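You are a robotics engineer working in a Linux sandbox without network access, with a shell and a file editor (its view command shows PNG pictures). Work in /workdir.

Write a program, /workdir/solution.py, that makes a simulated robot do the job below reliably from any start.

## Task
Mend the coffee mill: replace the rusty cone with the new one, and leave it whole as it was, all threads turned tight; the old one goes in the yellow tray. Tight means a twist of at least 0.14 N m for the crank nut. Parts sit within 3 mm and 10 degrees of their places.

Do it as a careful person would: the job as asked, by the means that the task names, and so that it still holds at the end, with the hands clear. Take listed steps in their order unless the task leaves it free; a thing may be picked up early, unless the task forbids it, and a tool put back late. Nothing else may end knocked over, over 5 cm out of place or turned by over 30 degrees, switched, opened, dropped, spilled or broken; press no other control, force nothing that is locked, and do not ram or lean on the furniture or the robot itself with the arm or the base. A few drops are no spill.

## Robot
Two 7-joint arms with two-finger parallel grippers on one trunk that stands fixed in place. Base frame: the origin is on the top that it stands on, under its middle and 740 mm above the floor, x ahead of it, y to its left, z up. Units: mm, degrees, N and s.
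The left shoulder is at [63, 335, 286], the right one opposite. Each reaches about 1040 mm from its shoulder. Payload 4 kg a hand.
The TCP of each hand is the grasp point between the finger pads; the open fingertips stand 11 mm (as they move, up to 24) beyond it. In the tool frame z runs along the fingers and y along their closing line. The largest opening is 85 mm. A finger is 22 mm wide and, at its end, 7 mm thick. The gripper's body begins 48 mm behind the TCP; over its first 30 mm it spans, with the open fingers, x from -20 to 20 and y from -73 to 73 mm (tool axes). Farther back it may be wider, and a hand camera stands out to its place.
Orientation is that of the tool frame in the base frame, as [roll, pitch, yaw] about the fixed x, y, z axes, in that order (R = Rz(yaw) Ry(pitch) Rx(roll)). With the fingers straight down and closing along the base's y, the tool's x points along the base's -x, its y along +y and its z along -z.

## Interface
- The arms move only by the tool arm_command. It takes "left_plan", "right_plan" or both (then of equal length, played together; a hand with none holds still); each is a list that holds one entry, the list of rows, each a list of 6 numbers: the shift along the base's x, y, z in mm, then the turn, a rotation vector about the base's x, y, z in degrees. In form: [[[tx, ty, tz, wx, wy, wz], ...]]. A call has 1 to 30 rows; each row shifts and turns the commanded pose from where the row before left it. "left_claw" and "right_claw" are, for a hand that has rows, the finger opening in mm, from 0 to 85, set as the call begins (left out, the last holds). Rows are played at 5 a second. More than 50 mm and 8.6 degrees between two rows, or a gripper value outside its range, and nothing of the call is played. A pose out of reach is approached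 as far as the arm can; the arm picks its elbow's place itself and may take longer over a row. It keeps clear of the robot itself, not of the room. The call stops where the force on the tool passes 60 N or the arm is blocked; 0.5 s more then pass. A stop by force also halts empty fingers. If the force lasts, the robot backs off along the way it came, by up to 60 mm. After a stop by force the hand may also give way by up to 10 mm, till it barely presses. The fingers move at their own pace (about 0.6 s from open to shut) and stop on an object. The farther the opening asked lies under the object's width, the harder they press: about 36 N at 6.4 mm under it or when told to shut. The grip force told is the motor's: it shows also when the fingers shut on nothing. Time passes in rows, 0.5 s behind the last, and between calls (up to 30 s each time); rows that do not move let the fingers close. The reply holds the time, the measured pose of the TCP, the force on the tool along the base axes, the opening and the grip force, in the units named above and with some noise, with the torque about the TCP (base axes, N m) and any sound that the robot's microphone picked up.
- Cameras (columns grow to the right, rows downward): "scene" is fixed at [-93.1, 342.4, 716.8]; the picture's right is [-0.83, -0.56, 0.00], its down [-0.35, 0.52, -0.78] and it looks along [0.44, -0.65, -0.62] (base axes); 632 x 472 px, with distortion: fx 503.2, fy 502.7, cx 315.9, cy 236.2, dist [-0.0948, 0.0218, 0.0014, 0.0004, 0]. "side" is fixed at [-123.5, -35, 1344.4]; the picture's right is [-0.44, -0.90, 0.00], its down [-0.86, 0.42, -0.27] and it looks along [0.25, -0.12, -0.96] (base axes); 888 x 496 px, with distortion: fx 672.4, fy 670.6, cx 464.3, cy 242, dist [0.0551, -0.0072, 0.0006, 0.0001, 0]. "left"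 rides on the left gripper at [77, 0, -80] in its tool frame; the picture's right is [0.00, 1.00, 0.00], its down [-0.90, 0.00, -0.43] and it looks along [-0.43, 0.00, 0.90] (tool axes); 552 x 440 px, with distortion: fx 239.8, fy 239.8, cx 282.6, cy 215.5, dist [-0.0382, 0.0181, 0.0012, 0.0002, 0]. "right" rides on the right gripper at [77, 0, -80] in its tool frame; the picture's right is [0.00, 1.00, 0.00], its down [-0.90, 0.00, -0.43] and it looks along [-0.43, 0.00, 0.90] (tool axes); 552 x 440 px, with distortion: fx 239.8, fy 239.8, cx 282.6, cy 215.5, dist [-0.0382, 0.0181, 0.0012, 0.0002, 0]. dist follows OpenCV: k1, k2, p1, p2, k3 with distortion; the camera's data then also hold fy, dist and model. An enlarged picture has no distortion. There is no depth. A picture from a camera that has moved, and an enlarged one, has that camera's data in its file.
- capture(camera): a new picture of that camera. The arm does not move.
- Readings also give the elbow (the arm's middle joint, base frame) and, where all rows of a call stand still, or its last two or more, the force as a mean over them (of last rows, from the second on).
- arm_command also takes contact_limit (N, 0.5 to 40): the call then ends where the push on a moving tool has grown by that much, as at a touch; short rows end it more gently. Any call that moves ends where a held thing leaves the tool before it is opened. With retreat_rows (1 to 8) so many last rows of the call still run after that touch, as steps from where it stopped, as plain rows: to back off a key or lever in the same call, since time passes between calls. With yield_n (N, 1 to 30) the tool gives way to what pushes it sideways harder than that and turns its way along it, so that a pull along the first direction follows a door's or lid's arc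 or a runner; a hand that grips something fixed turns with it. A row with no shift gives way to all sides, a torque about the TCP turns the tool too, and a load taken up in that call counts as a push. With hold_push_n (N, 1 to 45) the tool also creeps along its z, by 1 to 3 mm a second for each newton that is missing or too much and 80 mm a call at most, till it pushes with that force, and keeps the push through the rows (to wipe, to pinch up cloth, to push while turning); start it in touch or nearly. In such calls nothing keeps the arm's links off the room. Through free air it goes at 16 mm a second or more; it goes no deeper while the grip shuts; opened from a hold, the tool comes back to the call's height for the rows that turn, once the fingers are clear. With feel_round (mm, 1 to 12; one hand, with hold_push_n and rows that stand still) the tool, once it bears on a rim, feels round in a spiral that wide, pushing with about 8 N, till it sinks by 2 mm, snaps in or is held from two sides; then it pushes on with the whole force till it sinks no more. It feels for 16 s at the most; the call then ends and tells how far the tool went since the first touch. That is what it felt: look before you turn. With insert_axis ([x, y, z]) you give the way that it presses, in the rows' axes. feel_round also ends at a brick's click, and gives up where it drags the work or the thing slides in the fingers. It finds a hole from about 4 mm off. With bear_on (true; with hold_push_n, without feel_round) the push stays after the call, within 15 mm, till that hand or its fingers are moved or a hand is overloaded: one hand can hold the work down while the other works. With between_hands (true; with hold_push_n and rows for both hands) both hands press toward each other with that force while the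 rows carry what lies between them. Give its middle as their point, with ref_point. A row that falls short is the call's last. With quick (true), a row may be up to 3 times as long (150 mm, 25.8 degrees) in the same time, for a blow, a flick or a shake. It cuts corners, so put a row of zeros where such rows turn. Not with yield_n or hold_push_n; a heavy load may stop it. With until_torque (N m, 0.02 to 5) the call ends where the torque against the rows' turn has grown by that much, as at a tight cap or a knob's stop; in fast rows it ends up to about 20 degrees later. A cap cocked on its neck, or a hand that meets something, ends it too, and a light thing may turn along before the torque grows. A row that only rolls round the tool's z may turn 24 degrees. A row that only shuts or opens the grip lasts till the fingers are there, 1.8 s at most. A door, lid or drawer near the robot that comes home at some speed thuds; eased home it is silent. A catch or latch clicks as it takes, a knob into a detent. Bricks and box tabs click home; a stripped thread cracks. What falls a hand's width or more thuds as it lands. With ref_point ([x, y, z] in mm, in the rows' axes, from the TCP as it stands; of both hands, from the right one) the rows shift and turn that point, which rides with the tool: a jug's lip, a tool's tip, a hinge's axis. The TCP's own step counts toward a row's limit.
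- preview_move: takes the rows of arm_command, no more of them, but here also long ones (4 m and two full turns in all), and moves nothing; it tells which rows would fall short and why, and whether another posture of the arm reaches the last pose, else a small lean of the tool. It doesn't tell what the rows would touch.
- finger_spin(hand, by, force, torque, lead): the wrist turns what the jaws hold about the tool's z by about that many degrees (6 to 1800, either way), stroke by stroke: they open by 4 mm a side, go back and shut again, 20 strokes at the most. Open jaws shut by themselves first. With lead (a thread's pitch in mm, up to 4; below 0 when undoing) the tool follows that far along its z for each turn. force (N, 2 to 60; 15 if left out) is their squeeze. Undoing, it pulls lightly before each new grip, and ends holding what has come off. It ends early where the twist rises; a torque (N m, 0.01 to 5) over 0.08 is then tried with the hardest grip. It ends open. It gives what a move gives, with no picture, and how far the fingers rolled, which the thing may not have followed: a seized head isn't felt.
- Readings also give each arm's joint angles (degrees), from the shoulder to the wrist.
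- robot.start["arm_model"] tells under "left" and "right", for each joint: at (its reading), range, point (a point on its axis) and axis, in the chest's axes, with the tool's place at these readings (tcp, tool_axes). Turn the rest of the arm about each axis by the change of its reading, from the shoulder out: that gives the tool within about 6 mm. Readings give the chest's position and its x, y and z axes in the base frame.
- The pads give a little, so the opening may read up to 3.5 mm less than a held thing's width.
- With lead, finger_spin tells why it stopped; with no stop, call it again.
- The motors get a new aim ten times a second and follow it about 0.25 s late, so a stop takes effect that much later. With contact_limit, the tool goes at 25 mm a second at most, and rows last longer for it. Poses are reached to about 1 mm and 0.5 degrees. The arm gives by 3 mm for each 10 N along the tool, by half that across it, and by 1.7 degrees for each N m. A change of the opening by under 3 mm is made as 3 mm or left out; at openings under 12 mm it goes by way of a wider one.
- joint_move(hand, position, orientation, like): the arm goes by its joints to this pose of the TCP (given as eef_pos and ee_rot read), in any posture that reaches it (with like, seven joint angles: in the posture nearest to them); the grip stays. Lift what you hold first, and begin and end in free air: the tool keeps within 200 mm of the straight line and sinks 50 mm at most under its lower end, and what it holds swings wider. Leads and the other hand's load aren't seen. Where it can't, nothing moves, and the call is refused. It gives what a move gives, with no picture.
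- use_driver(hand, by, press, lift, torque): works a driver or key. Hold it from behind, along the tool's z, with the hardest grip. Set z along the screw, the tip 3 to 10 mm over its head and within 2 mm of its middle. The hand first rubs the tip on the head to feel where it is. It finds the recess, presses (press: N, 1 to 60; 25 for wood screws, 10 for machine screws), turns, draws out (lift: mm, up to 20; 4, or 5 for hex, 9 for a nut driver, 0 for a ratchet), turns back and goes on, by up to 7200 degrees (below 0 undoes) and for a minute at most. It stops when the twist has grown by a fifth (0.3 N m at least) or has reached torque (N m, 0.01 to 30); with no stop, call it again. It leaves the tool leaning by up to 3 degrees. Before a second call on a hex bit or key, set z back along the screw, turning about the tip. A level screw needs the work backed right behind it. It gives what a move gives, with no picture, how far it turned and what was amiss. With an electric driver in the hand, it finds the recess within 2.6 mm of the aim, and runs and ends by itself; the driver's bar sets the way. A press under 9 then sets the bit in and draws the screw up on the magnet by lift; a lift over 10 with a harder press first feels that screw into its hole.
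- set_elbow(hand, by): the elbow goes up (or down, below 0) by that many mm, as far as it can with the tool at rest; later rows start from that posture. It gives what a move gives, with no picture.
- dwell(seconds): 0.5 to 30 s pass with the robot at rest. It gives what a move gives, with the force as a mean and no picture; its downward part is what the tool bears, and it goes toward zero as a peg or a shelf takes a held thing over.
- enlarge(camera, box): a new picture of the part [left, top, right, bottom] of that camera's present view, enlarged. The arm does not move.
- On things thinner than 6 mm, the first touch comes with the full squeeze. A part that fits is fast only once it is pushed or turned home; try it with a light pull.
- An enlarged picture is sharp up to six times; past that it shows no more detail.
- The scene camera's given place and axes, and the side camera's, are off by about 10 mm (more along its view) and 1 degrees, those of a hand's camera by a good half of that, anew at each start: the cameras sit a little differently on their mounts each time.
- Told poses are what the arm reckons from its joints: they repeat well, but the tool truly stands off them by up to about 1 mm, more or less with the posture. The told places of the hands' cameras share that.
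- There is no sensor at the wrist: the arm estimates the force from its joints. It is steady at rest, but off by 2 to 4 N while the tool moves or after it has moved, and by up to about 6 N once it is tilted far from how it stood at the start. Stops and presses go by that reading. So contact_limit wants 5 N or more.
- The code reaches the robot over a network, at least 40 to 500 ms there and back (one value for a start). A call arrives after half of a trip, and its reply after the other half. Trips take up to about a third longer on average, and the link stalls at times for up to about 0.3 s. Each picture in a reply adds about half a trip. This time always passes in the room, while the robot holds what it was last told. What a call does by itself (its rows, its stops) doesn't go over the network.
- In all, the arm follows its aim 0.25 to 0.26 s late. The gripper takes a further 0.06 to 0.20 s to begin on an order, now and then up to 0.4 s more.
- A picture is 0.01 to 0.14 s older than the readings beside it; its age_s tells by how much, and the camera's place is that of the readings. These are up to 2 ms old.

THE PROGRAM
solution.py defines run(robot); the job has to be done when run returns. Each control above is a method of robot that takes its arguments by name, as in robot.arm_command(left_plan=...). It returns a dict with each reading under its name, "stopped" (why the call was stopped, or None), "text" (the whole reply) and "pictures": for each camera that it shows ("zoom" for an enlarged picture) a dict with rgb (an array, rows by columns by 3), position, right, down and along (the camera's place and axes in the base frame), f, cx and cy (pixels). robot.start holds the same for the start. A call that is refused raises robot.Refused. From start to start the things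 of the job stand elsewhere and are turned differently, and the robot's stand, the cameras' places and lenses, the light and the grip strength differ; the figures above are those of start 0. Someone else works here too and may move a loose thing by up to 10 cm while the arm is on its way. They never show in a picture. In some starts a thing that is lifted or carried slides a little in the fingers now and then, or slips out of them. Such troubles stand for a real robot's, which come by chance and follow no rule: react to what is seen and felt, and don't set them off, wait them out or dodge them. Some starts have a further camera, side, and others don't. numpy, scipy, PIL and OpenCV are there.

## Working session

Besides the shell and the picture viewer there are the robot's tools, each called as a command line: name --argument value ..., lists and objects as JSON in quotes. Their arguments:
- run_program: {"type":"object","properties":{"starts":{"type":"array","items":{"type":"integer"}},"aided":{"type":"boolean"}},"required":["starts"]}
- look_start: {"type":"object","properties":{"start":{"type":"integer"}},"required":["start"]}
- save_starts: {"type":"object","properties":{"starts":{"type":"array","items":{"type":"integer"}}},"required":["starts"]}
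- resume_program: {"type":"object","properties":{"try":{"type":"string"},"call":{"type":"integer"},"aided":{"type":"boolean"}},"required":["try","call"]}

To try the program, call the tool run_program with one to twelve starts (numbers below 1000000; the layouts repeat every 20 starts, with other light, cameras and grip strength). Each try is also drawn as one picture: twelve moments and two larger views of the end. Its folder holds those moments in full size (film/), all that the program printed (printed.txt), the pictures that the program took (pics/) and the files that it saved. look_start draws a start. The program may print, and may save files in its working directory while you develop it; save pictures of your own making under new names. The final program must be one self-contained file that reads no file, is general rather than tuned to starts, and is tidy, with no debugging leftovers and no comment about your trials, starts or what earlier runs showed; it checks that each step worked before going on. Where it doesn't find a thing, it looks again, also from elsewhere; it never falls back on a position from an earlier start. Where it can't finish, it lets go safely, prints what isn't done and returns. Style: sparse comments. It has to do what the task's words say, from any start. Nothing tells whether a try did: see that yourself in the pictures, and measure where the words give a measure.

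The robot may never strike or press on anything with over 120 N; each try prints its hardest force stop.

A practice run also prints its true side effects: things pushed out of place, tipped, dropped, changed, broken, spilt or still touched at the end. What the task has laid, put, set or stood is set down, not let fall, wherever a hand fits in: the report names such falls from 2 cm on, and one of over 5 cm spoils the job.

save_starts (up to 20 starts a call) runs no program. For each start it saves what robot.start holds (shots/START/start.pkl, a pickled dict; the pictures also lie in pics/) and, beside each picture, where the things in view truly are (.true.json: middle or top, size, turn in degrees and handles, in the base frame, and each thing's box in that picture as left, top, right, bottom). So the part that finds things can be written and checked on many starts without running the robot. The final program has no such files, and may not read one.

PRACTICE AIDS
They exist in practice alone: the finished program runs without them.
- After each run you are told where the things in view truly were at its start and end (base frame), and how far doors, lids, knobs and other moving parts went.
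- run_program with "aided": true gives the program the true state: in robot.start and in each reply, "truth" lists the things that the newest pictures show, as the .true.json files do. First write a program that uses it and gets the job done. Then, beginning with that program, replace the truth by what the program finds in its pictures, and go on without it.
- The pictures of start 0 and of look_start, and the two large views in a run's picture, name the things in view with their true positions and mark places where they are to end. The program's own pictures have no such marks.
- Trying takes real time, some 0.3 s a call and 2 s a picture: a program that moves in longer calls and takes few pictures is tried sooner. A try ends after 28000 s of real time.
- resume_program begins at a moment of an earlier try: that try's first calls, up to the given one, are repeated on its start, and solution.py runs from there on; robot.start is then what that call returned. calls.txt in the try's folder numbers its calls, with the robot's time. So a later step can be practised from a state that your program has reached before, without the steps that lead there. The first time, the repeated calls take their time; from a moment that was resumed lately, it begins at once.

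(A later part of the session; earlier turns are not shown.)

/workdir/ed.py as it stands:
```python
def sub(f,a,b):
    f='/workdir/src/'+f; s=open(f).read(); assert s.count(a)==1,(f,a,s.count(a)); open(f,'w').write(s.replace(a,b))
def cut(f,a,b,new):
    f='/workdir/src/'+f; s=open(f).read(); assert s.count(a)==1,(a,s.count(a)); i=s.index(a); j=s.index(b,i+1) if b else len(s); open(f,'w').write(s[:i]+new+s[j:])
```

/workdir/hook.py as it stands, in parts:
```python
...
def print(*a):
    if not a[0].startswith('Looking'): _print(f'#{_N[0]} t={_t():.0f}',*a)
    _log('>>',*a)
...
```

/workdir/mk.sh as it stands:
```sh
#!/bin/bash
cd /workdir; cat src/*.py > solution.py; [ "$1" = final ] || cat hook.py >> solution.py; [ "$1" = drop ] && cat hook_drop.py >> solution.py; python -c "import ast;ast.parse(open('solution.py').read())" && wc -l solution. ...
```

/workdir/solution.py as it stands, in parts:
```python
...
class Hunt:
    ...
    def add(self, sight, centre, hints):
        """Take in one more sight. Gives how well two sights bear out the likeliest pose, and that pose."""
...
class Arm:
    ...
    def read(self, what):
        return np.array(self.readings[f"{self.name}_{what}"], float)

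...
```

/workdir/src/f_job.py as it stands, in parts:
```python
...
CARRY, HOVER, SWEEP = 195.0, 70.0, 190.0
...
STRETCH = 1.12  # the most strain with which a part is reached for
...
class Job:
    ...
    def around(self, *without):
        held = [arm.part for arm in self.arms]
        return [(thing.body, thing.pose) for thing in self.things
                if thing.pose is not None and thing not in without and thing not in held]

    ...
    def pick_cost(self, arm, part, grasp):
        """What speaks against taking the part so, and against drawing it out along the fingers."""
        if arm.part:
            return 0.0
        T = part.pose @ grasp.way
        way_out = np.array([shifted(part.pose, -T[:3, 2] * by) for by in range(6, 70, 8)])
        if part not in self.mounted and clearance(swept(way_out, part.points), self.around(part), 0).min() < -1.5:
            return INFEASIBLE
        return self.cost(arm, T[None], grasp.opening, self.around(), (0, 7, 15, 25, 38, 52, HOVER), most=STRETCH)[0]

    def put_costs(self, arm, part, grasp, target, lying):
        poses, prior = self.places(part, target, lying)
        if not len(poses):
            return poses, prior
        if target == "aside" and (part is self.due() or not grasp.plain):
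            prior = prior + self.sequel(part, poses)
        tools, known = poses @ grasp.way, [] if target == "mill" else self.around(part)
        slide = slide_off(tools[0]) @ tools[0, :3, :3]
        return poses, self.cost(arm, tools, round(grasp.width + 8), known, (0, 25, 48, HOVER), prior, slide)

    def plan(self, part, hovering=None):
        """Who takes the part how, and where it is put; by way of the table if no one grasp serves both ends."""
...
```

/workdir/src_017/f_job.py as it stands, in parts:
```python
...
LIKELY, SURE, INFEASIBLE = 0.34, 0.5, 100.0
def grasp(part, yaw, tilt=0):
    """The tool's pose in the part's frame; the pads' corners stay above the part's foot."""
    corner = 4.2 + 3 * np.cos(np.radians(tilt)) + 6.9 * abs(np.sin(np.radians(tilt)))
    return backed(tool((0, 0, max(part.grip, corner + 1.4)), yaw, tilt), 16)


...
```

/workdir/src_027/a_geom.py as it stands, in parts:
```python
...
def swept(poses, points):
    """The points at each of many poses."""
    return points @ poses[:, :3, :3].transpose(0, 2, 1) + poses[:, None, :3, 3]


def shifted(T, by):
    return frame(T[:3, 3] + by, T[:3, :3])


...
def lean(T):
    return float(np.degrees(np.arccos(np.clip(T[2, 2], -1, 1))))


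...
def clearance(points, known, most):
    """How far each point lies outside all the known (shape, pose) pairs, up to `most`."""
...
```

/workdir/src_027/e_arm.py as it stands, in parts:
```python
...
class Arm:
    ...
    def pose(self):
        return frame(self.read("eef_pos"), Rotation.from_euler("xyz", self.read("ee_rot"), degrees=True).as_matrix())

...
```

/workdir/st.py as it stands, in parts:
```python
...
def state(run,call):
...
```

```bash
cd /workdir && cat src/a_geom.py src/d_room.py src/d_sgrasp.py
```

```text
"""Mend the coffee mill: take it apart, swap the cone, and build it up again.

Things are found by fitting edge models of them to the hand cameras' pictures.
A pose is a 4 x 4 matrix. The tool's yaw is the way that its camera side points.
"""
from collections import namedtuple
from contextlib import suppress
from functools import lru_cache
from itertools import product

import cv2
import numpy as np
from scipy import ndimage
from scipy.spatial import ConvexHull, cKDTree
from scipy.spatial.transform import Rotation

X, Y, Z = np.eye(3)


# ---------------------------------------------------------------- geometry

def wrap(angle, period=360.0):
    return (angle + period / 2) % period - period / 2


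def unit(v):
    return v / np.maximum(np.linalg.norm(v, axis=-1, keepdims=True), 1e-9)


def turn(vector):
    return Rotation.from_rotvec(vector, degrees=True).as_matrix()


def rotvec(R):
    return Rotation.from_matrix(R[:3, :3]).as_rotvec(degrees=True)


def frame(position=(0, 0, 0), R=np.eye(3)):
    T = np.eye(4)
    T[:3, :3], T[:3, 3] = R, position
    return T


def inverse(T):
    return frame(-T[:3, :3].T @ T[:3, 3], T[:3, :3].T)


def apply(T, points):
    return np.asarray(points, float) @ T[:3, :3].T + T[:3, 3]


def swept(poses, points):
    """The points at each of many poses."""
    return points @ poses[:, :3, :3].transpose(0, 2, 1) + poses[:, None, :3, 3]


def shifted(T, by):
    return frame(T[:3, 3] + by, T[:3, :3])


def standing(x=0.0, y=0.0, z=0.0, yaw=0.0):
    return frame((x, y, z), turn(Z * yaw))


def tool(position, yaw, tilt=0.0):
    """Fingers down, the camera towards `yaw`; a positive tilt points the fingers to the camera's side."""
    return frame(position, turn(Z * yaw) @ np.diag([1.0, -1.0, -1.0]) @ turn(Y * tilt))


def backed(T, by):
    return T @ frame((0, 0, -by))


def raised(T, z):
    return shifted(T, Z * max(z - T[2, 3], 0))


def grid(*axes):
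    return np.stack(np.meshgrid(*axes, indexing="ij"), -1).reshape(-1, len(axes)).astype(float)


def span(reach, step):
    return np.arange(-np.ceil(reach / step), np.ceil(reach / step) + 0.5) * step


def bearing(v):
    return float(np.degrees(np.arctan2(v[1], v[0])))


def heading(angle):
    return turn(Z * angle)[:, 0]


def sphere(n):
    z, a = np.linspace(1, -1, n), np.arange(n) * 2.39996
    return np.c_[np.sqrt(1 - z * z) * np.cos(a), np.sqrt(1 - z * z) * np.sin(a), z]


COMPASS = cKDTree(sphere(900))


def between(a, b):
    """The least turn from direction a to direction b, as a rotation vector."""
    axis = np.cross(a, b)
    return unit(axis) * np.degrees(np.arctan2(np.linalg.norm(axis), np.dot(a, b)))


def lean(T):
    return float(np.degrees(np.arccos(np.clip(T[2, 2], -1, 1))))


def apart(A, B):
    return float(np.linalg.norm(A[:3, 3] - B[:3, 3]))


def askew(A, B):
    return float(np.linalg.norm(rotvec(A @ inverse(B))))


def ring(radius, z, x=0.0, y=0.0, n=32):
    a = np.arange(n) * 2 * np.pi / n
    return np.c_[x + radius * np.cos(a), y + radius * np.sin(a), np.full(n, float(z))]


def square(half_x, half_y, z, x=0.0, y=0.0):
    return np.array([[x + i * half_x, y + j * half_y, z] for i, j in ((1, 1), (-1, 1), (-1, -1), (1, -1))], float)


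def block(half_x, half_y, z0, z1, x=0.0, y=0.0):
    return np.vstack([square(half_x, half_y, z0, x, y), square(half_x, half_y, z1, x, y)])


def lathe(profile, x=0.0, y=0.0, n=32):
    return np.vstack([ring(r, z, x, y, n) for r, z in profile])


class Shape:
    """Convex solids (smooth ones show only their outline) and closed marks on upper or lower faces."""

    def __init__(self, solids=(), smooth=(), marks=(), under=(), blind=()):
        self.pieces = solids, smooth, marks, under, blind
        corners, edges, self.planes, self.boxes = [], [], [], []
        count = 0
        for points, kind in [(p, 2) for p in solids] + [(p, 1) for p in smooth] + [(p, 0) for p in blind]:
            hull = ConvexHull(points)
            self.planes.append(np.unique(hull.equations.round(4), axis=0))
            self.boxes.append((hull.min_bound, hull.max_bound))
            for i, (simplex, others) in enumerate(zip(hull.simplices, hull.neighbors)):
                for k, j in enumerate(others):
                    m, n = hull.equations[i, :3], hull.equations[j, :3]
                    if kind and j > i and m @ n < 0.99999:
                        edges.append([*(np.delete(simplex, k) + count), *m, *n, kind == 2 and m @ n < 0.8])
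            corners.append(points)
            count += len(points)
        self.bulk = np.vstack(corners) if corners else np.zeros((0, 3))
        for points, normal in [(p, Z) for p in marks] + [(p, -Z) for p in under]:
            n = len(points)
            edges += [[count + i, count + (i + 1) % n, *normal, *normal, True] for i in range(n)]
            corners.append(points)
            count += n
        edges = np.array(edges, float).reshape(-1, 9)
        self.corners = np.vstack(corners)
        self.ends = edges[:, :2].astype(int)
        self.normals = edges[:, 2:5], edges[:, 5:8]
        self.sharp = edges[:, 8] > 0
        low, high = self.corners.min(0), self.corners.max(0)
        self.middle, self.radius = (low + high) / 2, np.linalg.norm(high - low) / 2

    def outline(self, eye, step):
        """Points, about `step` mm apart, of the edges that face the eye, with the edges' directions."""
        a, b = self.corners[self.ends[:, 0]], self.corners[self.ends[:, 1]]
        one, two = (((eye - a) * n).sum(1) > 0 for n in self.normals)
        shown = np.flatnonzero((one != two) | (self.sharp & one & two))
        length = np.linalg.norm(b[shown] - a[shown], axis=1)
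        end = np.cumsum(length)
        at = np.arange(step / 2, end[-1] if len(end) else 0, step)
        i = np.searchsorted(end, at)
        edge, part = shown[i], 1 - (end[i] - at) / length[i]
        along = b[edge] - a[edge]
        return a[edge] + part[:, None] * along, unit(along), edge, part

    def first_hit(self, eye, rays, margin=0.0):
        """The multiple of each ray at which it meets the shape."""
        first = np.full(len(rays), np.inf)
        for planes in self.planes:
            slope = rays @ planes[:, :3].T
            t = (margin - planes[:, :3] @ eye - planes[:, 3]) / np.where(np.abs(slope) < 1e-9, 1e-9, slope)
            enter = np.where(slope < 0, t, 0).max(1, initial=0)
            first = np.minimum(first, np.where(enter < np.where(slope >= 0, t, np.inf).min(1), enter, np.inf))
        return first

    def hides(self, points, eye, margin=-0.2):
        return self.first_hit(eye, points - eye, margin) < 1

    def gap(self, points, most):
        """About how far each point lies outside the shape, up to `most`."""
        gap = np.full(len(points), float(most))
        for planes, (low, high) in zip(self.planes, self.boxes):
            near = np.flatnonzero(((points > low - most) & (points < high + most)).all(1))
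            gap[near] = np.minimum(gap[near], (points[near] @ planes[:, :3].T + planes[:, 3]).max(1))
        return gap


def clearance(points, known, most):
    """How far each point lies outside all the known (shape, pose) pairs, up to `most`."""
    flat = points.reshape(-1, 3)
    gap = np.full(len(flat), float(most))
    for shape, T in known:
        away = flat - apply(T, shape.middle)
        close = np.flatnonzero(np.einsum("ij,ij->i", away, away) < (shape.radius + most) ** 2)
        gap[close] = np.minimum(gap[close], shape.gap(apply(inverse(T), flat[close]), most))
    return gap.reshape(points.shape[:-1])


def pieces(shape, T=np.eye(4)):
    solids, smooth, _, _, blind = shape.pieces
    return [apply(T, points) for points in [*solids, *smooth, *blind]]


def speckle(solids, step):
    """Points about `step` mm apart that stand for these convex solids."""
    points = []
    for corners in solids:
        for a, b, c in corners[ConvexHull(corners).simplices]:
            n = int(max(np.linalg.norm(b - a), np.linalg.norm(c - a), np.linalg.norm(c - b)) / step) + 1
            parts = grid(np.arange(n + 1), np.arange(n + 1)) / n
            points.append(a + parts[parts.sum(1) < 1.001] @ [b - a, c - a])
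    points = np.vstack(points)
    points = points[np.argsort(-np.linalg.norm(points - points.mean(0), axis=1))]
    return points[np.unique((points / step).round(), axis=0, return_index=True)[1]]


def joined(*items):
    """One shape from upright (shape, pose) pairs."""
    return Shape(*([apply(T, piece) for shape, T in items for piece in shape.pieces[kind]] for kind in range(5)))


# ---------------------------------------------------------------- free space

HOME = 275.0  # an arm swings freely with its wrist this near to its base


def table_colour(view):
    plain = cv2.blur(np.linalg.norm(view.layers - cv2.blur(view.layers, (7, 7)), axis=2), (7, 7)) < view.faint / 2
    points = grid(np.arange(120, 420, 5), np.arange(-250, 250, 5), [0])
    u, v = view.project(points[view.pick(plain, points)]).round().astype(int).T
    return np.median(view.layers[v, u], 0)


def plain_pixels(view, slack=1.0):
    """The pixels that are about as even and of about the same colour as the table."""
    zoom = max(view.f / 240, 1.0)
    soft = cv2.GaussianBlur(view.layers, (0, 0), 0.8 * zoom) - view.white
    gx, gy = (cv2.Sobel(soft, cv2.CV_32F, i, 1 - i) * zoom / 8 for i in (1, 0))
    even = np.sqrt((gx * gx + gy * gy).sum(2)) < 0.03 * slack
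    return even & (np.hypot(soft[..., 1], soft[..., 2]) < 0.045 * slack ** 2) & (np.abs(soft[..., 0]) < 0.9 * slack)


def bare_table(view, hidden):
    """The pixels that show nothing but the table top."""
    opened = ndimage.binary_opening(plain_pixels(view) & ~hidden, iterations=round(2 * max(view.f / 240, 1.0)))
    labels, _ = ndimage.label(opened)
    areas = np.bincount(labels.ravel())
    areas[0] = 0
    return (areas > 0.25 * areas.max())[labels]


class Room:
    """For each cell of the table, a height above which the pictures have shown it to be free."""
    STEP, LEVELS, UNSEEN, MARGIN = 6.0, (0, 15, 30, 50, 75, 100, 140, 200), 290.0, 22.0
    CORNER, CELLS = np.array([-240.0, -780.0]), (190, 260)

    def __init__(self, homes):
        self.cells = grid(*(c + self.STEP * np.arange(n) for c, n in zip(self.CORNER, self.CELLS)), [0])
        self.height = np.full(self.CELLS, self.UNSEEN)
        self.home = np.any([self.disc(centre, HOME + 110) for centre in homes], 0)
        self.update()

    def disc(self, centre, radius):
        return np.linalg.norm(self.cells[:, :2] - centre[:2], axis=1).reshape(self.CELLS) < radius

    def update(self):
        self.tall, self.wide = (ndimage.grey_dilation(self.height, size=size) for size in (2, 7))
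        self.outside = ndimage.distance_transform_edt(~self.filled(self.home | (self.height == 0))) * self.STEP
        self.inland = ndimage.distance_transform_edt(self.filled(self.height == 0)) * self.STEP

    def filled(self, cells):
        """The convex hull of these cells."""
        hull = np.zeros(self.CELLS, np.uint8)
        if cells.any():
            cv2.fillConvexPoly(hull, cv2.convexHull(cv2.findNonZero(np.uint8(cells))), 1)
        return hull > 0

    def carve(self, view, free):
        for z in self.LEVELS:
            seen = view.pick(free, self.cells + Z * z).reshape(self.CELLS)
            self.height[seen] = np.minimum(self.height[seen], z)
        self.update()

    def block(self, centre, radius, height):
        inside = self.disc(centre, radius)
        self.height[inside] = np.maximum(self.height[inside], height)
        self.update()

    def index(self, points):
        cell = ((points[..., :2] - self.CORNER) / self.STEP).round().astype(int).clip(0, np.subtract(self.CELLS, 1))
        return cell[..., 0], cell[..., 1]

    def skyline(self, known):
        """The heights of the known things."""
        height = np.zeros(self.CELLS, np.float32)
        for points in sorted((p for item in known for p in pieces(*item)), key=lambda p: p[:, 2].max()):
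            cv2.fillConvexPoly(height, cv2.convexHull(np.int32(np.c_[self.index(points)[::-1]])), points[:, 2].max())
        return height

    def gaps(self, known):
        """How far each cell lies from anything but bare table."""
        return ndimage.distance_transform_edt(np.maximum(self.skyline(known), self.height) <= 0) * self.STEP

    def roof(self, known, berth):
        """The heights to stay above: well clear of the known things, and `berth` cells aside of all else."""
        return self.MARGIN + np.maximum(ndimage.grey_dilation(self.skyline(known), size=9),
                                        ndimage.grey_dilation(self.height, size=2 * berth + 1))

    def arch(self, poses, points, roof):
        """The poses, raised in one arch just so far that the points stay above the roof."""
        world = swept(poses, points)
        z = poses[:, 2, 3] + (roof[self.index(world)] - world[..., 2]).max(1).clip(0)
        arched = poses.copy()
        arched[:, 2, 3] = np.minimum(np.maximum.accumulate(z), np.maximum.accumulate(z[::-1])[::-1])
        return arched

    def trespass(self, poses, points):
        """For each pose, how far the points go out to where a wall may be."""
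        return self.outside[self.index(swept(poses, points))].max(1)

    def crowding(self, poses, points):
        """For each pose, a cost for the points that come into or near space not known to be free."""
        world = swept(poses, points)
        cell, z = self.index(world), world[..., 2]
        touch = (z < self.tall[cell] - 0.5).sum(1)
        near = ((z < self.wide[cell] + 10) & (self.wide[cell] > 0)).sum(1)
        return 12 * (touch > 0) + 4 * touch + np.sqrt(near) + 2 * self.outside[cell].max(1)


# ---------------------------------------------------------------- grasps

INFEASIBLE, STEEPEST = 1000.0, np.cos(np.radians(62))

# `way` is the tool's pose and `middle` the point between the pads, both in the part's frame.
# `kind` is the number of the pinch, the tilt about its closing line, and the side that the camera is on.
Grasp = namedtuple("Grasp", "kind way middle width opening plain")


def plain_grasp(part, yaw):
    middle, half, axis, _ = PINCHES[part.shape][0]
    width, kind = 2 * half[axis], (0, 0, 0 if part.round else yaw)
    return Grasp(kind, backed(tool(middle, yaw), fingertip(width) - 7), np.array(middle), width, round(width + 15), True)


def squeeze(poses, points, known):
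    """For each pose, a cost for how near the points come to the table and to the known things."""
    world = swept(poses, points)
    gap = clearance(world, known, 10).min(1)
    return np.where((gap < 0.7) | (world[..., 2].min(1) < 1.1), INFEASIBLE, (10 - gap) ** 2 / 9)


@lru_cache(maxsize=None)
def families(part):
    """All grasps of a part. Those of a family differ only in where the pads lie: (grasp, ways, costs)."""
    found, offsets = [], grid((0, -4, 4, -8, 8, -11, 11), [0], (7, 5.5, 4, 2.5, 1, -1.5, 10))
    for number, (middle, half, axis, demerit) in enumerate(PINCHES[part.shape]):
        width, tip = 2 * half[axis], fingertip(2 * half[axis])
        patch = grid(*[np.linspace(-h, h, 7) if i != axis else [0] for i, h in enumerate(half)])
        for tilt in range(0, 360, 10):
            R = turn((90 * Z, 0 * Z, 90 * X)[axis]) @ tool(middle, 0, tilt)[:3, :3]
            ways = np.array([frame(middle + R @ (offset - Z * tip), R) for offset in offsets])
            x, _, z = np.moveaxis(patch @ R - offsets[:, None], 2, 0)
            bite = np.minimum(11 - np.abs(x), -z).max(1)
            clash = clearance(swept(ways, finger_points(round(width + 3), 3)), [(part.shape, np.eye(4))], 1).min(1) < 0.3
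            costs = demerit + np.abs(offsets[:, 0]) / 3 + np.abs(offsets[:, 2] - 7) / 2 + 1.5 * (7 - bite).clip(0)
            fine = (bite > 2.8) & ~clash
            turned = [standing(yaw=a) @ ways for a in range(0, 360, 15)] if part.round else [ways, ways @ standing(yaw=180)]
            for side, each in enumerate(turned if fine.any() else []):
                kind = number, tilt, 0 if part.round else side
                found.append((Grasp(kind, None, np.array(middle), width, 0, number == tilt == 0), each[fine], costs[fine]))
    return found


def loose_grasps(part, known, room):
    """The best grasp of each family for a part that lies among the known things, with its cost."""
    found = []
    for grasp, ways, costs in families(part):
        poses = part.pose @ ways
        if poses[0, 2, 2] < -STEEPEST:
            openings = round(grasp.width + 15), round(grasp.width + 8)
            total = np.array([costs + 2 * i + squeeze(poses, points, known) + room.crowding(poses, points) / 20
                              for i, points in enumerate(finger_points(opening, 7) for opening in openings)])
            i, j = np.unravel_index(total.argmin(), total.shape)
            if total[i, j] < INFEASIBLE:
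                grasp = grasp._replace(way=ways[j], opening=openings[i], plain=grasp.plain and costs[j] < 1.6)
                again = sum(15 + 10 * (kind[1] == grasp.kind[1]) for kind, leaning in part.tried
                            if kind[0] == grasp.kind[0] and abs(leaning - lean(part.pose)) < 15)
                found.append((total[i, j] + again, grasp))
    return found


def slide_off(T):
    """The level shift by which the hand first leaves a part that it has let go with one finger under it."""
    return -20 * unit(T[:3, 2] * [1, 1, 0]) * (abs(T[2, 1]) > 0.55)


@lru_cache(maxsize=None)
def outcomes(part):
    """For each direction of the compass that may point down: the weight's height at rest, and a cost for the lean."""
    leans = np.degrees(np.arccos((part.ends @ part.ends[-1]).clip(-1, 1)))
    costs = 50 * (leans > 10) + leans / 1.5
    return (((part.hull - part.weight) @ part.ends.T).max(0),
            np.array([costs[near].mean() for near in COMPASS.query_ball_point(COMPASS.data, 0.2)]))


def releases(part, grasp, care):
    """Ways to let go over a level top, with the hand steep or flat: (cost, pose). `care` weighs how upright the part ends."""
    held, opening = inverse(grasp.way), round(grasp.width + 8)
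    downs = np.vstack([-(held @ inverse(part.rest))[:3, 2], COMPASS.data[COMPASS.data[:, 2] > STEEPEST]])
    level = np.max([(apply(held, part.hull) @ downs.T).max(0), (finger_points(opening, 7) @ downs.T).max(0) + 1.2,
                    (palm_points(opening, 40) @ downs.T).max(0) + 12], 0)
    own = downs @ held[:3, :3]
    height, outcome = (each[COMPASS.query(own)[1]] for each in outcomes(part))
    fall = level - downs @ apply(held, part.weight) - height
    tilt = np.degrees(np.arccos(downs[:, 2].clip(-1, 1)))
    # With a finger under it, a part mostly tumbles back to how it lay.
    before = outcomes(part)[1][COMPASS.query(-part.pose[2, :3])[1]]
    outcome = outcome + (2 * downs[:, 1]).clip(-1, 1) ** 2 * (10 + 0.5 * (before - outcome).clip(0))
    cost = tilt / 8 + fall + (fall - 12).clip(0) ** 2 + care * outcome
    cost += 8 * (np.arange(len(downs)) > 0)
    found = []
    for i in {np.where((tilt < limit) & (downs[:, 0] > -0.73), cost, np.inf).argmin() for limit in (15, 40, 62)}:
        T = part.lying(own[i])
        T[2, 3] = level[i] - downs[i] @ held[:3, 3]
        found.append((cost[i], shifted(T, -apply(T, part.shape.middle) * [1, 1, 0])))
    return found
```

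```bash
cd /workdir && cat > /tmp/e.py <<'E'
from ed import *
sub('f_job.py','''        way_out = np.array([shifted(part.pose, -T[:3, 2] * by) for by in range(6, 70, 8)])
        if part not in self.mounted and clearance(swept(way_out, part.points), self.around(part), 0).min() < -1.5:
            return INFEASIBLE
        return self.cost(arm, T[None], grasp.opening, self.around(), (0, 7, 15, 25, 38, 52, HOVER), most=STRETCH)[0]
''','''        way_out = swept(np.array([shifted(part.pose, -T[:3, 2] * by) for by in (0, *range(6, 70, 8))]), part.points)
        cost = self.cost(arm, T[None], grasp.opening, self.around(), (0, 7, 15, 25, 38, 52, HOVER), most=STRETCH)[0]
        for others, weight in [] if part in self.mounted else [(self.around(part), 25), (self.around(*self.loose()), INFEASIBLE)]:
            depth = clearance(way_out, others, 0).min(1)
            cost += weight * (depth.min() < depth[0] - 1.5)
        return cost
''')
E
cat ed.py; cat st.py
```

```text
def sub(f,a,b):
    f='/workdir/src/'+f; s=open(f).read(); assert s.count(a)==1,(f,a,s.count(a)); open(f,'w').write(s.replace(a,b))
def cut(f,a,b,new):
    f='/workdir/src/'+f; s=open(f).read(); assert s.count(a)==1,(a,s.count(a)); i=s.index(a); j=s.index(b,i+1) if b else len(s); open(f,'w').write(s[:i]+new+s[j:])
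# state(run, call) -> Job in the recorded state
from rv import *
def state(run,call):
    s=int(run.split('start')[1])%20
    class RB: start=pickle.load(open(f'shots/{s}/start.pkl','rb'))
    J=Job(RB); P={t.name:t for t in J.things}
    r=pickle.load(open(f'runs/{run}/rec.pkl','rb'))
    e=[x for x in r['rec'] if int(x['tag'].split()[0])<=call][-1]
    J.room.height=r['height'].copy(); J.room.update()
    for n,T in e['world'].items(): P[n].pose=T
    J.mounted=[P[n] for n in e['mounted']]
    e0=[x for x in r['rec'] if 'crank' in x['mounted']]
    e0=[x for x in e0 if 'crank nut' in x['mounted']][-1] if 0 else next(x for x in e0[::-1] if 'rusty cone' in x['mounted'])
    J.crank.home=J.crank.seat=inverse(e0['world']['mill'])@e0['world']['crank']
    J.arm=min(J.arms,key=lambda arm: abs(np.linalg.norm((e0['world']['mill'][:3,3]-arm.shoulder)[:2])-470))
    J.studied=True
    return J,P,r
```

```bash
cd /workdir && cat > /tmp/e.py <<'E'
from ed import *
cut('f_job.py','''        way_out = np.array([shifted(part.pose, -T[:3, 2] * by) for by in range(6, 70, 8)])''','''
    def put_costs(''','''        cost = self.cost(arm, T[None], grasp.opening, self.around(), (0, 7, 15, 25, 38, 52, HOVER), most=STRETCH)[0]
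        if part not in self.mounted:
            way_out = swept(np.array([shifted(part.pose, -T[:3, 2] * by) for by in range(0, 70, 7)]), part.points)
            loose = [other for other in self.whole if other not in self.mounted]
            for known, weight in (self.around(part), 25), (self.around(part, *loose), INFEASIBLE):
                gap = clearance(way_out, known, 0).min(1)
                cost += weight * (gap.min() < gap[0] - 1.5)
        return cost
''')
E
python /tmp/e.py && ./mk.sh && cat > /tmp/t.py <<'E'
import sys; sys.path.insert(0,'/workdir')
from st import *
J,P,r=state('030_start21',262)
b=P['bridge bar']; b.views=[1]
print([p.name for p in J.mounted]); print({n:np.round(t.pose[:3,3]) for n,t in P.items()})
import time; t=time.time()
pl=J.plan(b); print(time.time()-t, pl.arm.name, pl.grasp.kind, pl.target, lean(b.pose), lean(pl.pose), J.pick_cost(pl.arm,b,pl.grasp))
E
python /tmp/t.py
```

```text
2130 solution.py
[]
{'mill': array([187.,  28.,  -0.]), 'tray': array([ 260., -216.,    0.]), 'rusty cone': array([368., 148.,   0.]), 'new cone': array([262., 142.,  -0.]), 'bridge bar': array([290., 102.,   9.]), 'crank': array([199., 215.,   0.]), 'crank nut': array([328.,  68.,  -0.])}
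1.8392839431762695 right (1, 270, 0) aside 89.28253745269438 42.82705113343872 10.794463661023254
```

```bash
cd /workdir && cat src/e_arm.py; cat hook_drop.py
```

```text
# ---------------------------------------------------------------- the arms

WRIST, UPPER_ARM, FOREARM = 309.5, 420.8, 314.4


class Hindered(Exception):
    """A step did not go as planned, and may be tried again."""


class Bumped(Hindered):
    """The hand has met something on its way to `goal`, in what was thought to be free air."""

    def __init__(self, arm, goal):
        super().__init__(f"the {arm.name} hand has run into something")
        self.goal = goal


class Dropped(Exception):
    """A part has left the fingers; the arguments are the arm and the part."""


class Unfinished(Exception):
    """The job cannot go on."""


class Beyond(Unfinished):
    """A thing is out of sight or out of the fingers' reach."""


def rows_of(poses):
    return np.array([np.r_[B[:3, 3] - A[:3, 3], rotvec(B @ inverse(A))] for A, B in zip(poses, poses[1:])])


def paced(poses, pace=45.0):
    """One pose for each row along these poses, at most `pace` mm apart, with a gentle start and end."""
    rows = rows_of(poses)
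    effort = np.max([np.linalg.norm(rows[:, :3], axis=1) / pace, np.linalg.norm(rows[:, 3:], axis=1) / 8.4], 0)
    marks = np.r_[0, np.cumsum(effort + 1e-6)]
    n = int(1.58 * marks[-1]) + 1
    at = np.interp(marks[-1] * (1 - np.cos(np.arange(1, n) * np.pi / n)) / 2, marks, np.arange(len(marks)))
    steps = [(poses[int(i)], rows[int(i)] * (i % 1)) for i in at]
    return [frame(T[:3, 3] + step[:3], turn(step[3:]) @ T[:3, :3]) for T, step in steps] + [poses[-1]]


class Arm:
    def __init__(self, robot, readings, name):
        self.robot, self.readings, self.name = robot, readings, name
        joints = robot.start["arm_model"][name]["point"]
        self.shoulder = np.add(readings["chest position"], (*joints[0][:2], joints[1][2]))
        self.side = np.sign(self.shoulder[1])
        self.lens = robot.start["pictures"][name]
        self.mount, self.white, self.pad_sights = CAMERA, 0.0, []
        self.aim = self.pose
        self.part = self.grasp = self.held = self.easy = None
        self.balks = 0

    def read(self, what):
        return np.array(self.readings[f"{self.name}_{what}"], float)

    @property
    def pose(self):
        return frame(self.read("eef_pos"), Rotation.from_euler("xyz", self.read("ee_rot"), degrees=True).as_matrix())

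    @property
    def opening(self):
        return float(self.read("grip_width"))

    def call(self, control, **arguments):
        reply = getattr(self.robot, control)(**arguments)
        self.readings.update({key: value for key, value in reply.items() if key != "pictures"})
        if "hand" in arguments:
            self.aim = self.pose
        return reply

    # moving

    def play(self, poses, claw=None, **options):
        """Follow the poses, one to a row. Tells why the arm stopped short, if it did."""
        if claw is not None:
            options[f"{self.name}_claw"] = float(claw)
        for i in range(0, len(poses), 30):
            chunk = poses[i:i + 30]
            reply = self.call("arm_command", **{f"{self.name}_plan": [rows_of([self.aim, *chunk]).tolist()]}, **options)
            stop = reply["stopped"] or ("out of reach" if "out of reach" in reply["text"] else None)
            self.aim = self.pose if stop or "hold_push_n" in options else chunk[-1]
            if self.part and (self.opening < self.grasp.width - 6 or "left the tool" in (stop or "")):
                part, self.part = self.part, None
                part.pose = standing(*(self.pose @ self.held)[:2, 3])
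                raise Dropped(self, part)
            if stop:
                return stop
        return None

    def follow(self, poses, claw=None):
        stop = self.play(poses, claw)
        if "force" in (stop or "") or np.linalg.norm(self.read("wrist_force")) > 16:
            self.loosen()
            self.play(paced([self.aim, shifted(self.aim, 60 * Z)], 8), contact_limit=15)
            raise Bumped(self, poses[-1])
        if stop:
            raise Hindered(f"the {self.name} arm stopped: {stop}")

    def line(self, goal, pace=45.0, claw=None):
        self.follow(paced([self.aim, goal], pace), claw)

    def settle(self, goal):
        """Go to the goal as exactly as the arm's steps of a millimetre allow."""
        self.line(goal)
        for _ in range(2):
            error = (goal - self.pose)[:3, 3]
            if np.abs(error).max() > 0.7:
                self.aim = shifted(goal, -error.round())
                self.follow([goal])

    def feel(self, goal, limit, **options):
        """Go slowly towards the goal. Tells whether something was in the way."""
        n = int(apart(self.aim, goal) / 4) + 1
        step = (goal[:3, 3] - self.aim[:3, 3]) / n
        poses = [frame(self.aim[:3, 3] + i * step, goal[:3, :3]) for i in range(1, n + 1)]
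        return self.play(poses, contact_limit=limit, **options) is not None

    def grip(self, opening):
        self.play([self.aim], opening)

    def release(self, opening):
        self.part = None
        self.grip(opening)

    def loosen(self):
        """Let go of anything that is gripped but not carried."""
        if not self.part and self.read("gripper_force") > 5:
            self.grip(min(self.opening + 12, 85))

    def polar(self, T):
        """A pose as the wrist's distance and bearing, the TCP's height, and the tool's lean and roll."""
        wrist = apply(T, (0, 0, -WRIST)) - self.shoulder
        R = turn(-Z * bearing(wrist)) @ T[:3, :3]
        tip = between(-Z, R[:, 2])
        return np.array([np.hypot(*wrist[:2]), bearing(wrist), T[2, 3], *tip[:2], bearing((turn(-tip) @ R)[:, 0])])

    def from_polar(self, out, azimuth, z, tip_x, tip_y, roll):
        R = turn(Z * azimuth) @ turn((tip_x, tip_y, 0)) @ tool((0, 0, 0), roll)[:3, :3]
        return frame((*(self.shoulder + out * heading(azimuth) + WRIST * R[:, 2])[:2], z), R)

    def stance(self):
        """The present pose in polar form, with the roll counted the way that the wrist has really turned."""
        here = self.polar(self.aim)
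        if abs(here[5]) > 130 and here[5] * self.read("joint angles")[6] * self.side > 0:
            here[5] -= 360 * np.sign(here[5])
        return here

    def swing(self, goal, bulge=0.0):
        """A way round the arm's own base, on which the wrist keeps clear of the end of its roll."""
        a, b = self.stance(), self.polar(goal)
        n = int((apart(self.aim, goal) + 2 * abs(bulge) + 2 * np.abs(b - a)[[1, 3, 4, 5]].sum()) / 12) + 2
        return np.array([self.from_polar(*(a + t * (b - a) + np.eye(6)[0] * bulge * np.sin(np.pi * t)))
                         for t in np.linspace(0, 1, n)])

    def reaches(self, poses):
        marks = [self.aim, *poses[::-1][::len(poses) // 25 + 1][::-1]]
        return "every row is in reach" in self.robot.preview_move(**{f"{self.name}_plan": [rows_of(marks).tolist()]})["text"]

    def raise_elbow(self):
        wrist, elbow = apply(self.pose, (0, 0, -WRIST)) - self.shoulder, self.read("elbow") - self.shoulder
        if abs(elbow @ heading(bearing(wrist) + 90)) > 120:
            self.call("set_elbow", hand=self.name, by=200)

    def unwind(self):
        """Rise by any way that is left, and go back by the joints to a posture in which the arm moves freely."""
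        self.call("set_elbow", hand=self.name, by=200)
        inward = unit((self.shoulder - self.aim[:3, 3]) * [1, 1, 0])
        ways = [paced([self.aim, raised(shifted(self.aim, aside), 380)], 20) for aside in (0, 120 * X, 120 * inward)]
        self.play(next((way for way in ways if self.reaches(way)), ways[0]), contact_limit=20)
        if self.pose[2, 3] > 260:
            position, orientation, joints = self.easy
            with suppress(self.robot.Refused):
                self.call("joint_move", hand=self.name, position=position, orientation=orientation, like=joints)

    def strain(self, poses):
        """How hard each pose is for the arm: 0 in the middle of its range, 1 at its ends."""
        def angle(a, b):
            return np.degrees(np.arccos(np.clip((unit(a) * unit(b)).sum(-1), -1, 1)))

        along = poses[:, :3, 2]
        wrist = poses[:, :3, 3] - WRIST * along - self.shoulder
        out, far = np.linalg.norm(wrist[:, :2], axis=1), np.linalg.norm(wrist, axis=1)
        pitch = np.arctan2(wrist[:, 2], out) - np.arccos(np.clip(
            (far ** 2 + FOREARM ** 2 - UPPER_ARM ** 2) / (2 * far * FOREARM), -1, 1))
        outward = unit(wrist * [1, 1, 0])
        forearm = outward * np.cos(pitch)[:, None] + Z * np.sin(pitch)[:, None]
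        hinge, bend = np.cross(forearm, along), angle(forearm, along)
        return np.max([(far - 480) / 235, (440 - far) / 175, (340 - out) / 130, (bend - 70) / 42, (60 - bend) / 45,
                       angle(hinge, np.cross(Z, outward)) / 70, angle(hinge, -poses[:, :3, 1]) / 122,
                       (angle(outward, heading(30 * self.side)) - 90) / 28], 0)

    def links(self):
        joints = [self.shoulder * [1, 1, 0], self.shoulder, self.read("elbow"), apply(self.pose, (0, 0, -WRIST)),
                  apply(self.pose, (0, 0, -60))]
        ball = lathe([(38, -45), (60, 0), (38, 45)], n=8)
        return [np.vstack([ball + a, ball + b]) for a, b in zip(joints, joints[1:])]

    # looking

    def enlarge(self, box):
        return self.robot.enlarge(camera=self.name, box=[int(round(b)) for b in box])["pictures"]["zoom"]

    def closeup(self, points, margin):
        """An enlarged picture of these points of the tool's frame, with a margin in mm."""
        local = apply(inverse(self.mount), points)
        depth = np.maximum(local[:, 2:], 20)
        pixels = local[:, :2] / depth * self.lens["f"] + [self.lens["cx"], self.lens["cy"]]
        size = np.array(self.lens["rgb"].shape[1::-1])
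        low, high = pixels.min(0).clip(0, size), pixels.max(0).clip(0, size)
        half = np.clip((((high - low) / 2 + margin * self.lens["f"] / depth.mean()) / size).max(), 1 / 11, 0.5) * size
        middle = ((low + high) / 2).clip(half, size - half)
        return self.enlarge([*(middle - half), *(middle + half)])

    def view(self, picture):
        return View(picture, self.pose @ self.mount, [(gripper(round(self.opening)), self.pose)], self.white)

    def see(self, points, margin=8.0):
        return self.view(self.closeup(apply(inverse(self.pose), points), margin))

    def see_all(self, sharp=False):
        height, width = self.lens["rgb"].shape[:2]
        picture = self.enlarge([0, 0, width, height])
        if sharp:
            corners = grid([0, width / 2], [0, 0.4 * height])
            picture = stitch([self.enlarge([u, v, u + width / 2, v + height / 2]) for u, v in corners], picture)
        return self.view(picture)

    def calibrate(self):
        """Find the camera's place on the hand from the look of the finger pads."""
        self.grip(85)
        shape = pads(self.opening)
        self.mount = CAMERA
        view = View(self.closeup(np.vstack(shape.pieces[0]), 14), CAMERA)
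        shifts = grid(span(13, 1.5), span(13, 1.5), span(24, 3))
        self.mount = CAMERA @ frame(shifts[scan(view, shape, np.eye(4), -shifts @ CAMERA[:3, :3].T, 1.2).argmax()])
        sights = [(View(self.closeup(plate, 7), self.mount), shape, (), np.eye(4)) for plate in shape.pieces[0]]
        self.grip(30)
        shape = pads(self.opening)
        sights.append((View(self.closeup(np.vstack(shape.pieces[0]), 7), self.mount), shape, (), np.eye(4)))
        self.grip(85)
        self.mount = self.mount @ adjust(sights, np.eye(4), (0,) * 6, 2.5, mount_spread=(3, 3, 5, 0.5, 0.5, 0.5))[1]
        self.pad_sights = sights
        return np.mean([agreement([view], shape, np.eye(4))[0] for view, shape, _, _ in sights]) > 0.42

# ---- dev: let a part go mid-carry, to practise the recovery
import os as _os, re as _re
_S=int(_re.search(r'start(\d+)',_os.getcwd()).group(1))
_rng=np.random.default_rng(_S)
_LIFTS=[('crank nut',1),('crank',1),('bridge bar',1),('rusty cone',1),('new cone',1),('bridge bar',2),('crank',2),('crank nut',2)]
_DROPS={_LIFTS[i]:_rng.uniform(35,160) for i in {_S%8,(_S+3+(_S//8)%3)%8}}
_G={'left':None}
_olift=Job.lift
def _lift(s,arm,part,grasp):
    key=(part.name,1 if part in s.mounted or part in (s.new,s.rusty) else 2 if s.due() is part and grasp.plain else 0)
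    _G['left']=_DROPS.pop(key,None); _olift(s,arm,part,grasp)
Job.lift=_lift
_oplay=Arm.play
def _play(s,poses,claw=None,**o):
    if s.part and _G['left'] is not None:
        d=np.cumsum([apart(a,b) for a,b in zip([s.aim,*poses],poses)])
        if d[-1]>_G['left'] and 'contact_limit' not in o:
            i=int(np.searchsorted(d,_G['left']))+1; _G['left']=None
            _oplay(s,poses[:i],claw,**o); _log('FORCED DROP',s.part.name,_ps(s.pose@s.held)); part,s.part=s.part,None
            _oplay(s,[s.aim],s.grasp.width+12); s.part=part
            return _oplay(s,[s.aim],0)
        _G['left']-=d[-1]
    return _oplay(s,poses,claw,**o)
Arm.play=_play
```

```bash
cd /workdir && ./mk.sh final && awk 'length>125{print FILENAME": "FNR": "length}' solution.py; cat > /tmp/un.py <<'E'
import ast,re,collections
s=open('/workdir/solution.py').read(); t=ast.parse(s)
names=collections.Counter(re.findall(r'[A-Za-z_]\w*',s))
defs=set()
for n in ast.walk(t):
    if isinstance(n,(ast.FunctionDef,ast.ClassDef)): defs.add(n.name)
    if isinstance(n,ast.Name) and isinstance(n.ctx,ast.Store): defs.add(n.id)
    if isinstance(n,ast.Attribute) and isinstance(n.ctx,ast.Store): defs.add(n.attr)
    if isinstance(n,ast.alias): defs.add(n.asname or n.name)
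    if isinstance(n,ast.arg): defs.add(n.arg)
print('once:',[d for d in defs if names[d]<2])
for f in ast.walk(t):
    if isinstance(f,ast.FunctionDef):
        st={n.id for n in ast.walk(f) if isinstance(n,ast.Name) and isinstance(n.ctx,ast.Store)}|{a.arg for a in f.args.args}
        ld={n.id for n in ast.walk(f) if isinstance(n,ast.Name) and isinstance(n.ctx,ast.Load)}
        u=st-ld-{'_','self'}
        if u: print(f.name,u)
E
python /tmp/un.py; grep -n "#" solution.py | grep -v "# ----"; grep -n "open(\|pickle\|truth\|import" solution.py
```

```text
2060 solution.py
solution.py: 973: 126
once: ['on_level']
edges {'edge', 'part'}
survey {'out'}
289:# Boxes that the pads can take: middle, half sizes, closing axis, and how poor a hold it is. The first is the plain one.
790:HOME = 275.0  # an arm swings freely with its wrist this near to its base
900:# `way` is the tool's pose and `middle` the point between the pads, both in the part's frame.
901:# `kind` is the number of the pinch, the tilt about its closing line, and the side that the camera is on.
982:    # With a finger under it, a part mostly tumbles back to how it lay.
1069:    # moving
1196:    # looking
1249:STRETCH = 1.12  # the most strain with which a part is reached for
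1276:        self.fallen = {}  # parts yet to be picked up, each with the height of the stack that hinders it
1280:    # what stands where
1325:    # finding things
1442:        # One picture tells little along the line of sight, and a part that slides goes down.
1449:    # moving about
1523:    # choosing a grasp and a place
1640:    # taking and putting
1772:    # the nut
1868:    # the whole
6:from collections import namedtuple
7:from contextlib import suppress
8:from functools import lru_cache
9:from itertools import product
11:import cv2
12:import numpy as np
13:from scipy import ndimage
14:from scipy.spatial import ConvexHull, cKDTree
15:from scipy.spatial.transform import Rotation
```

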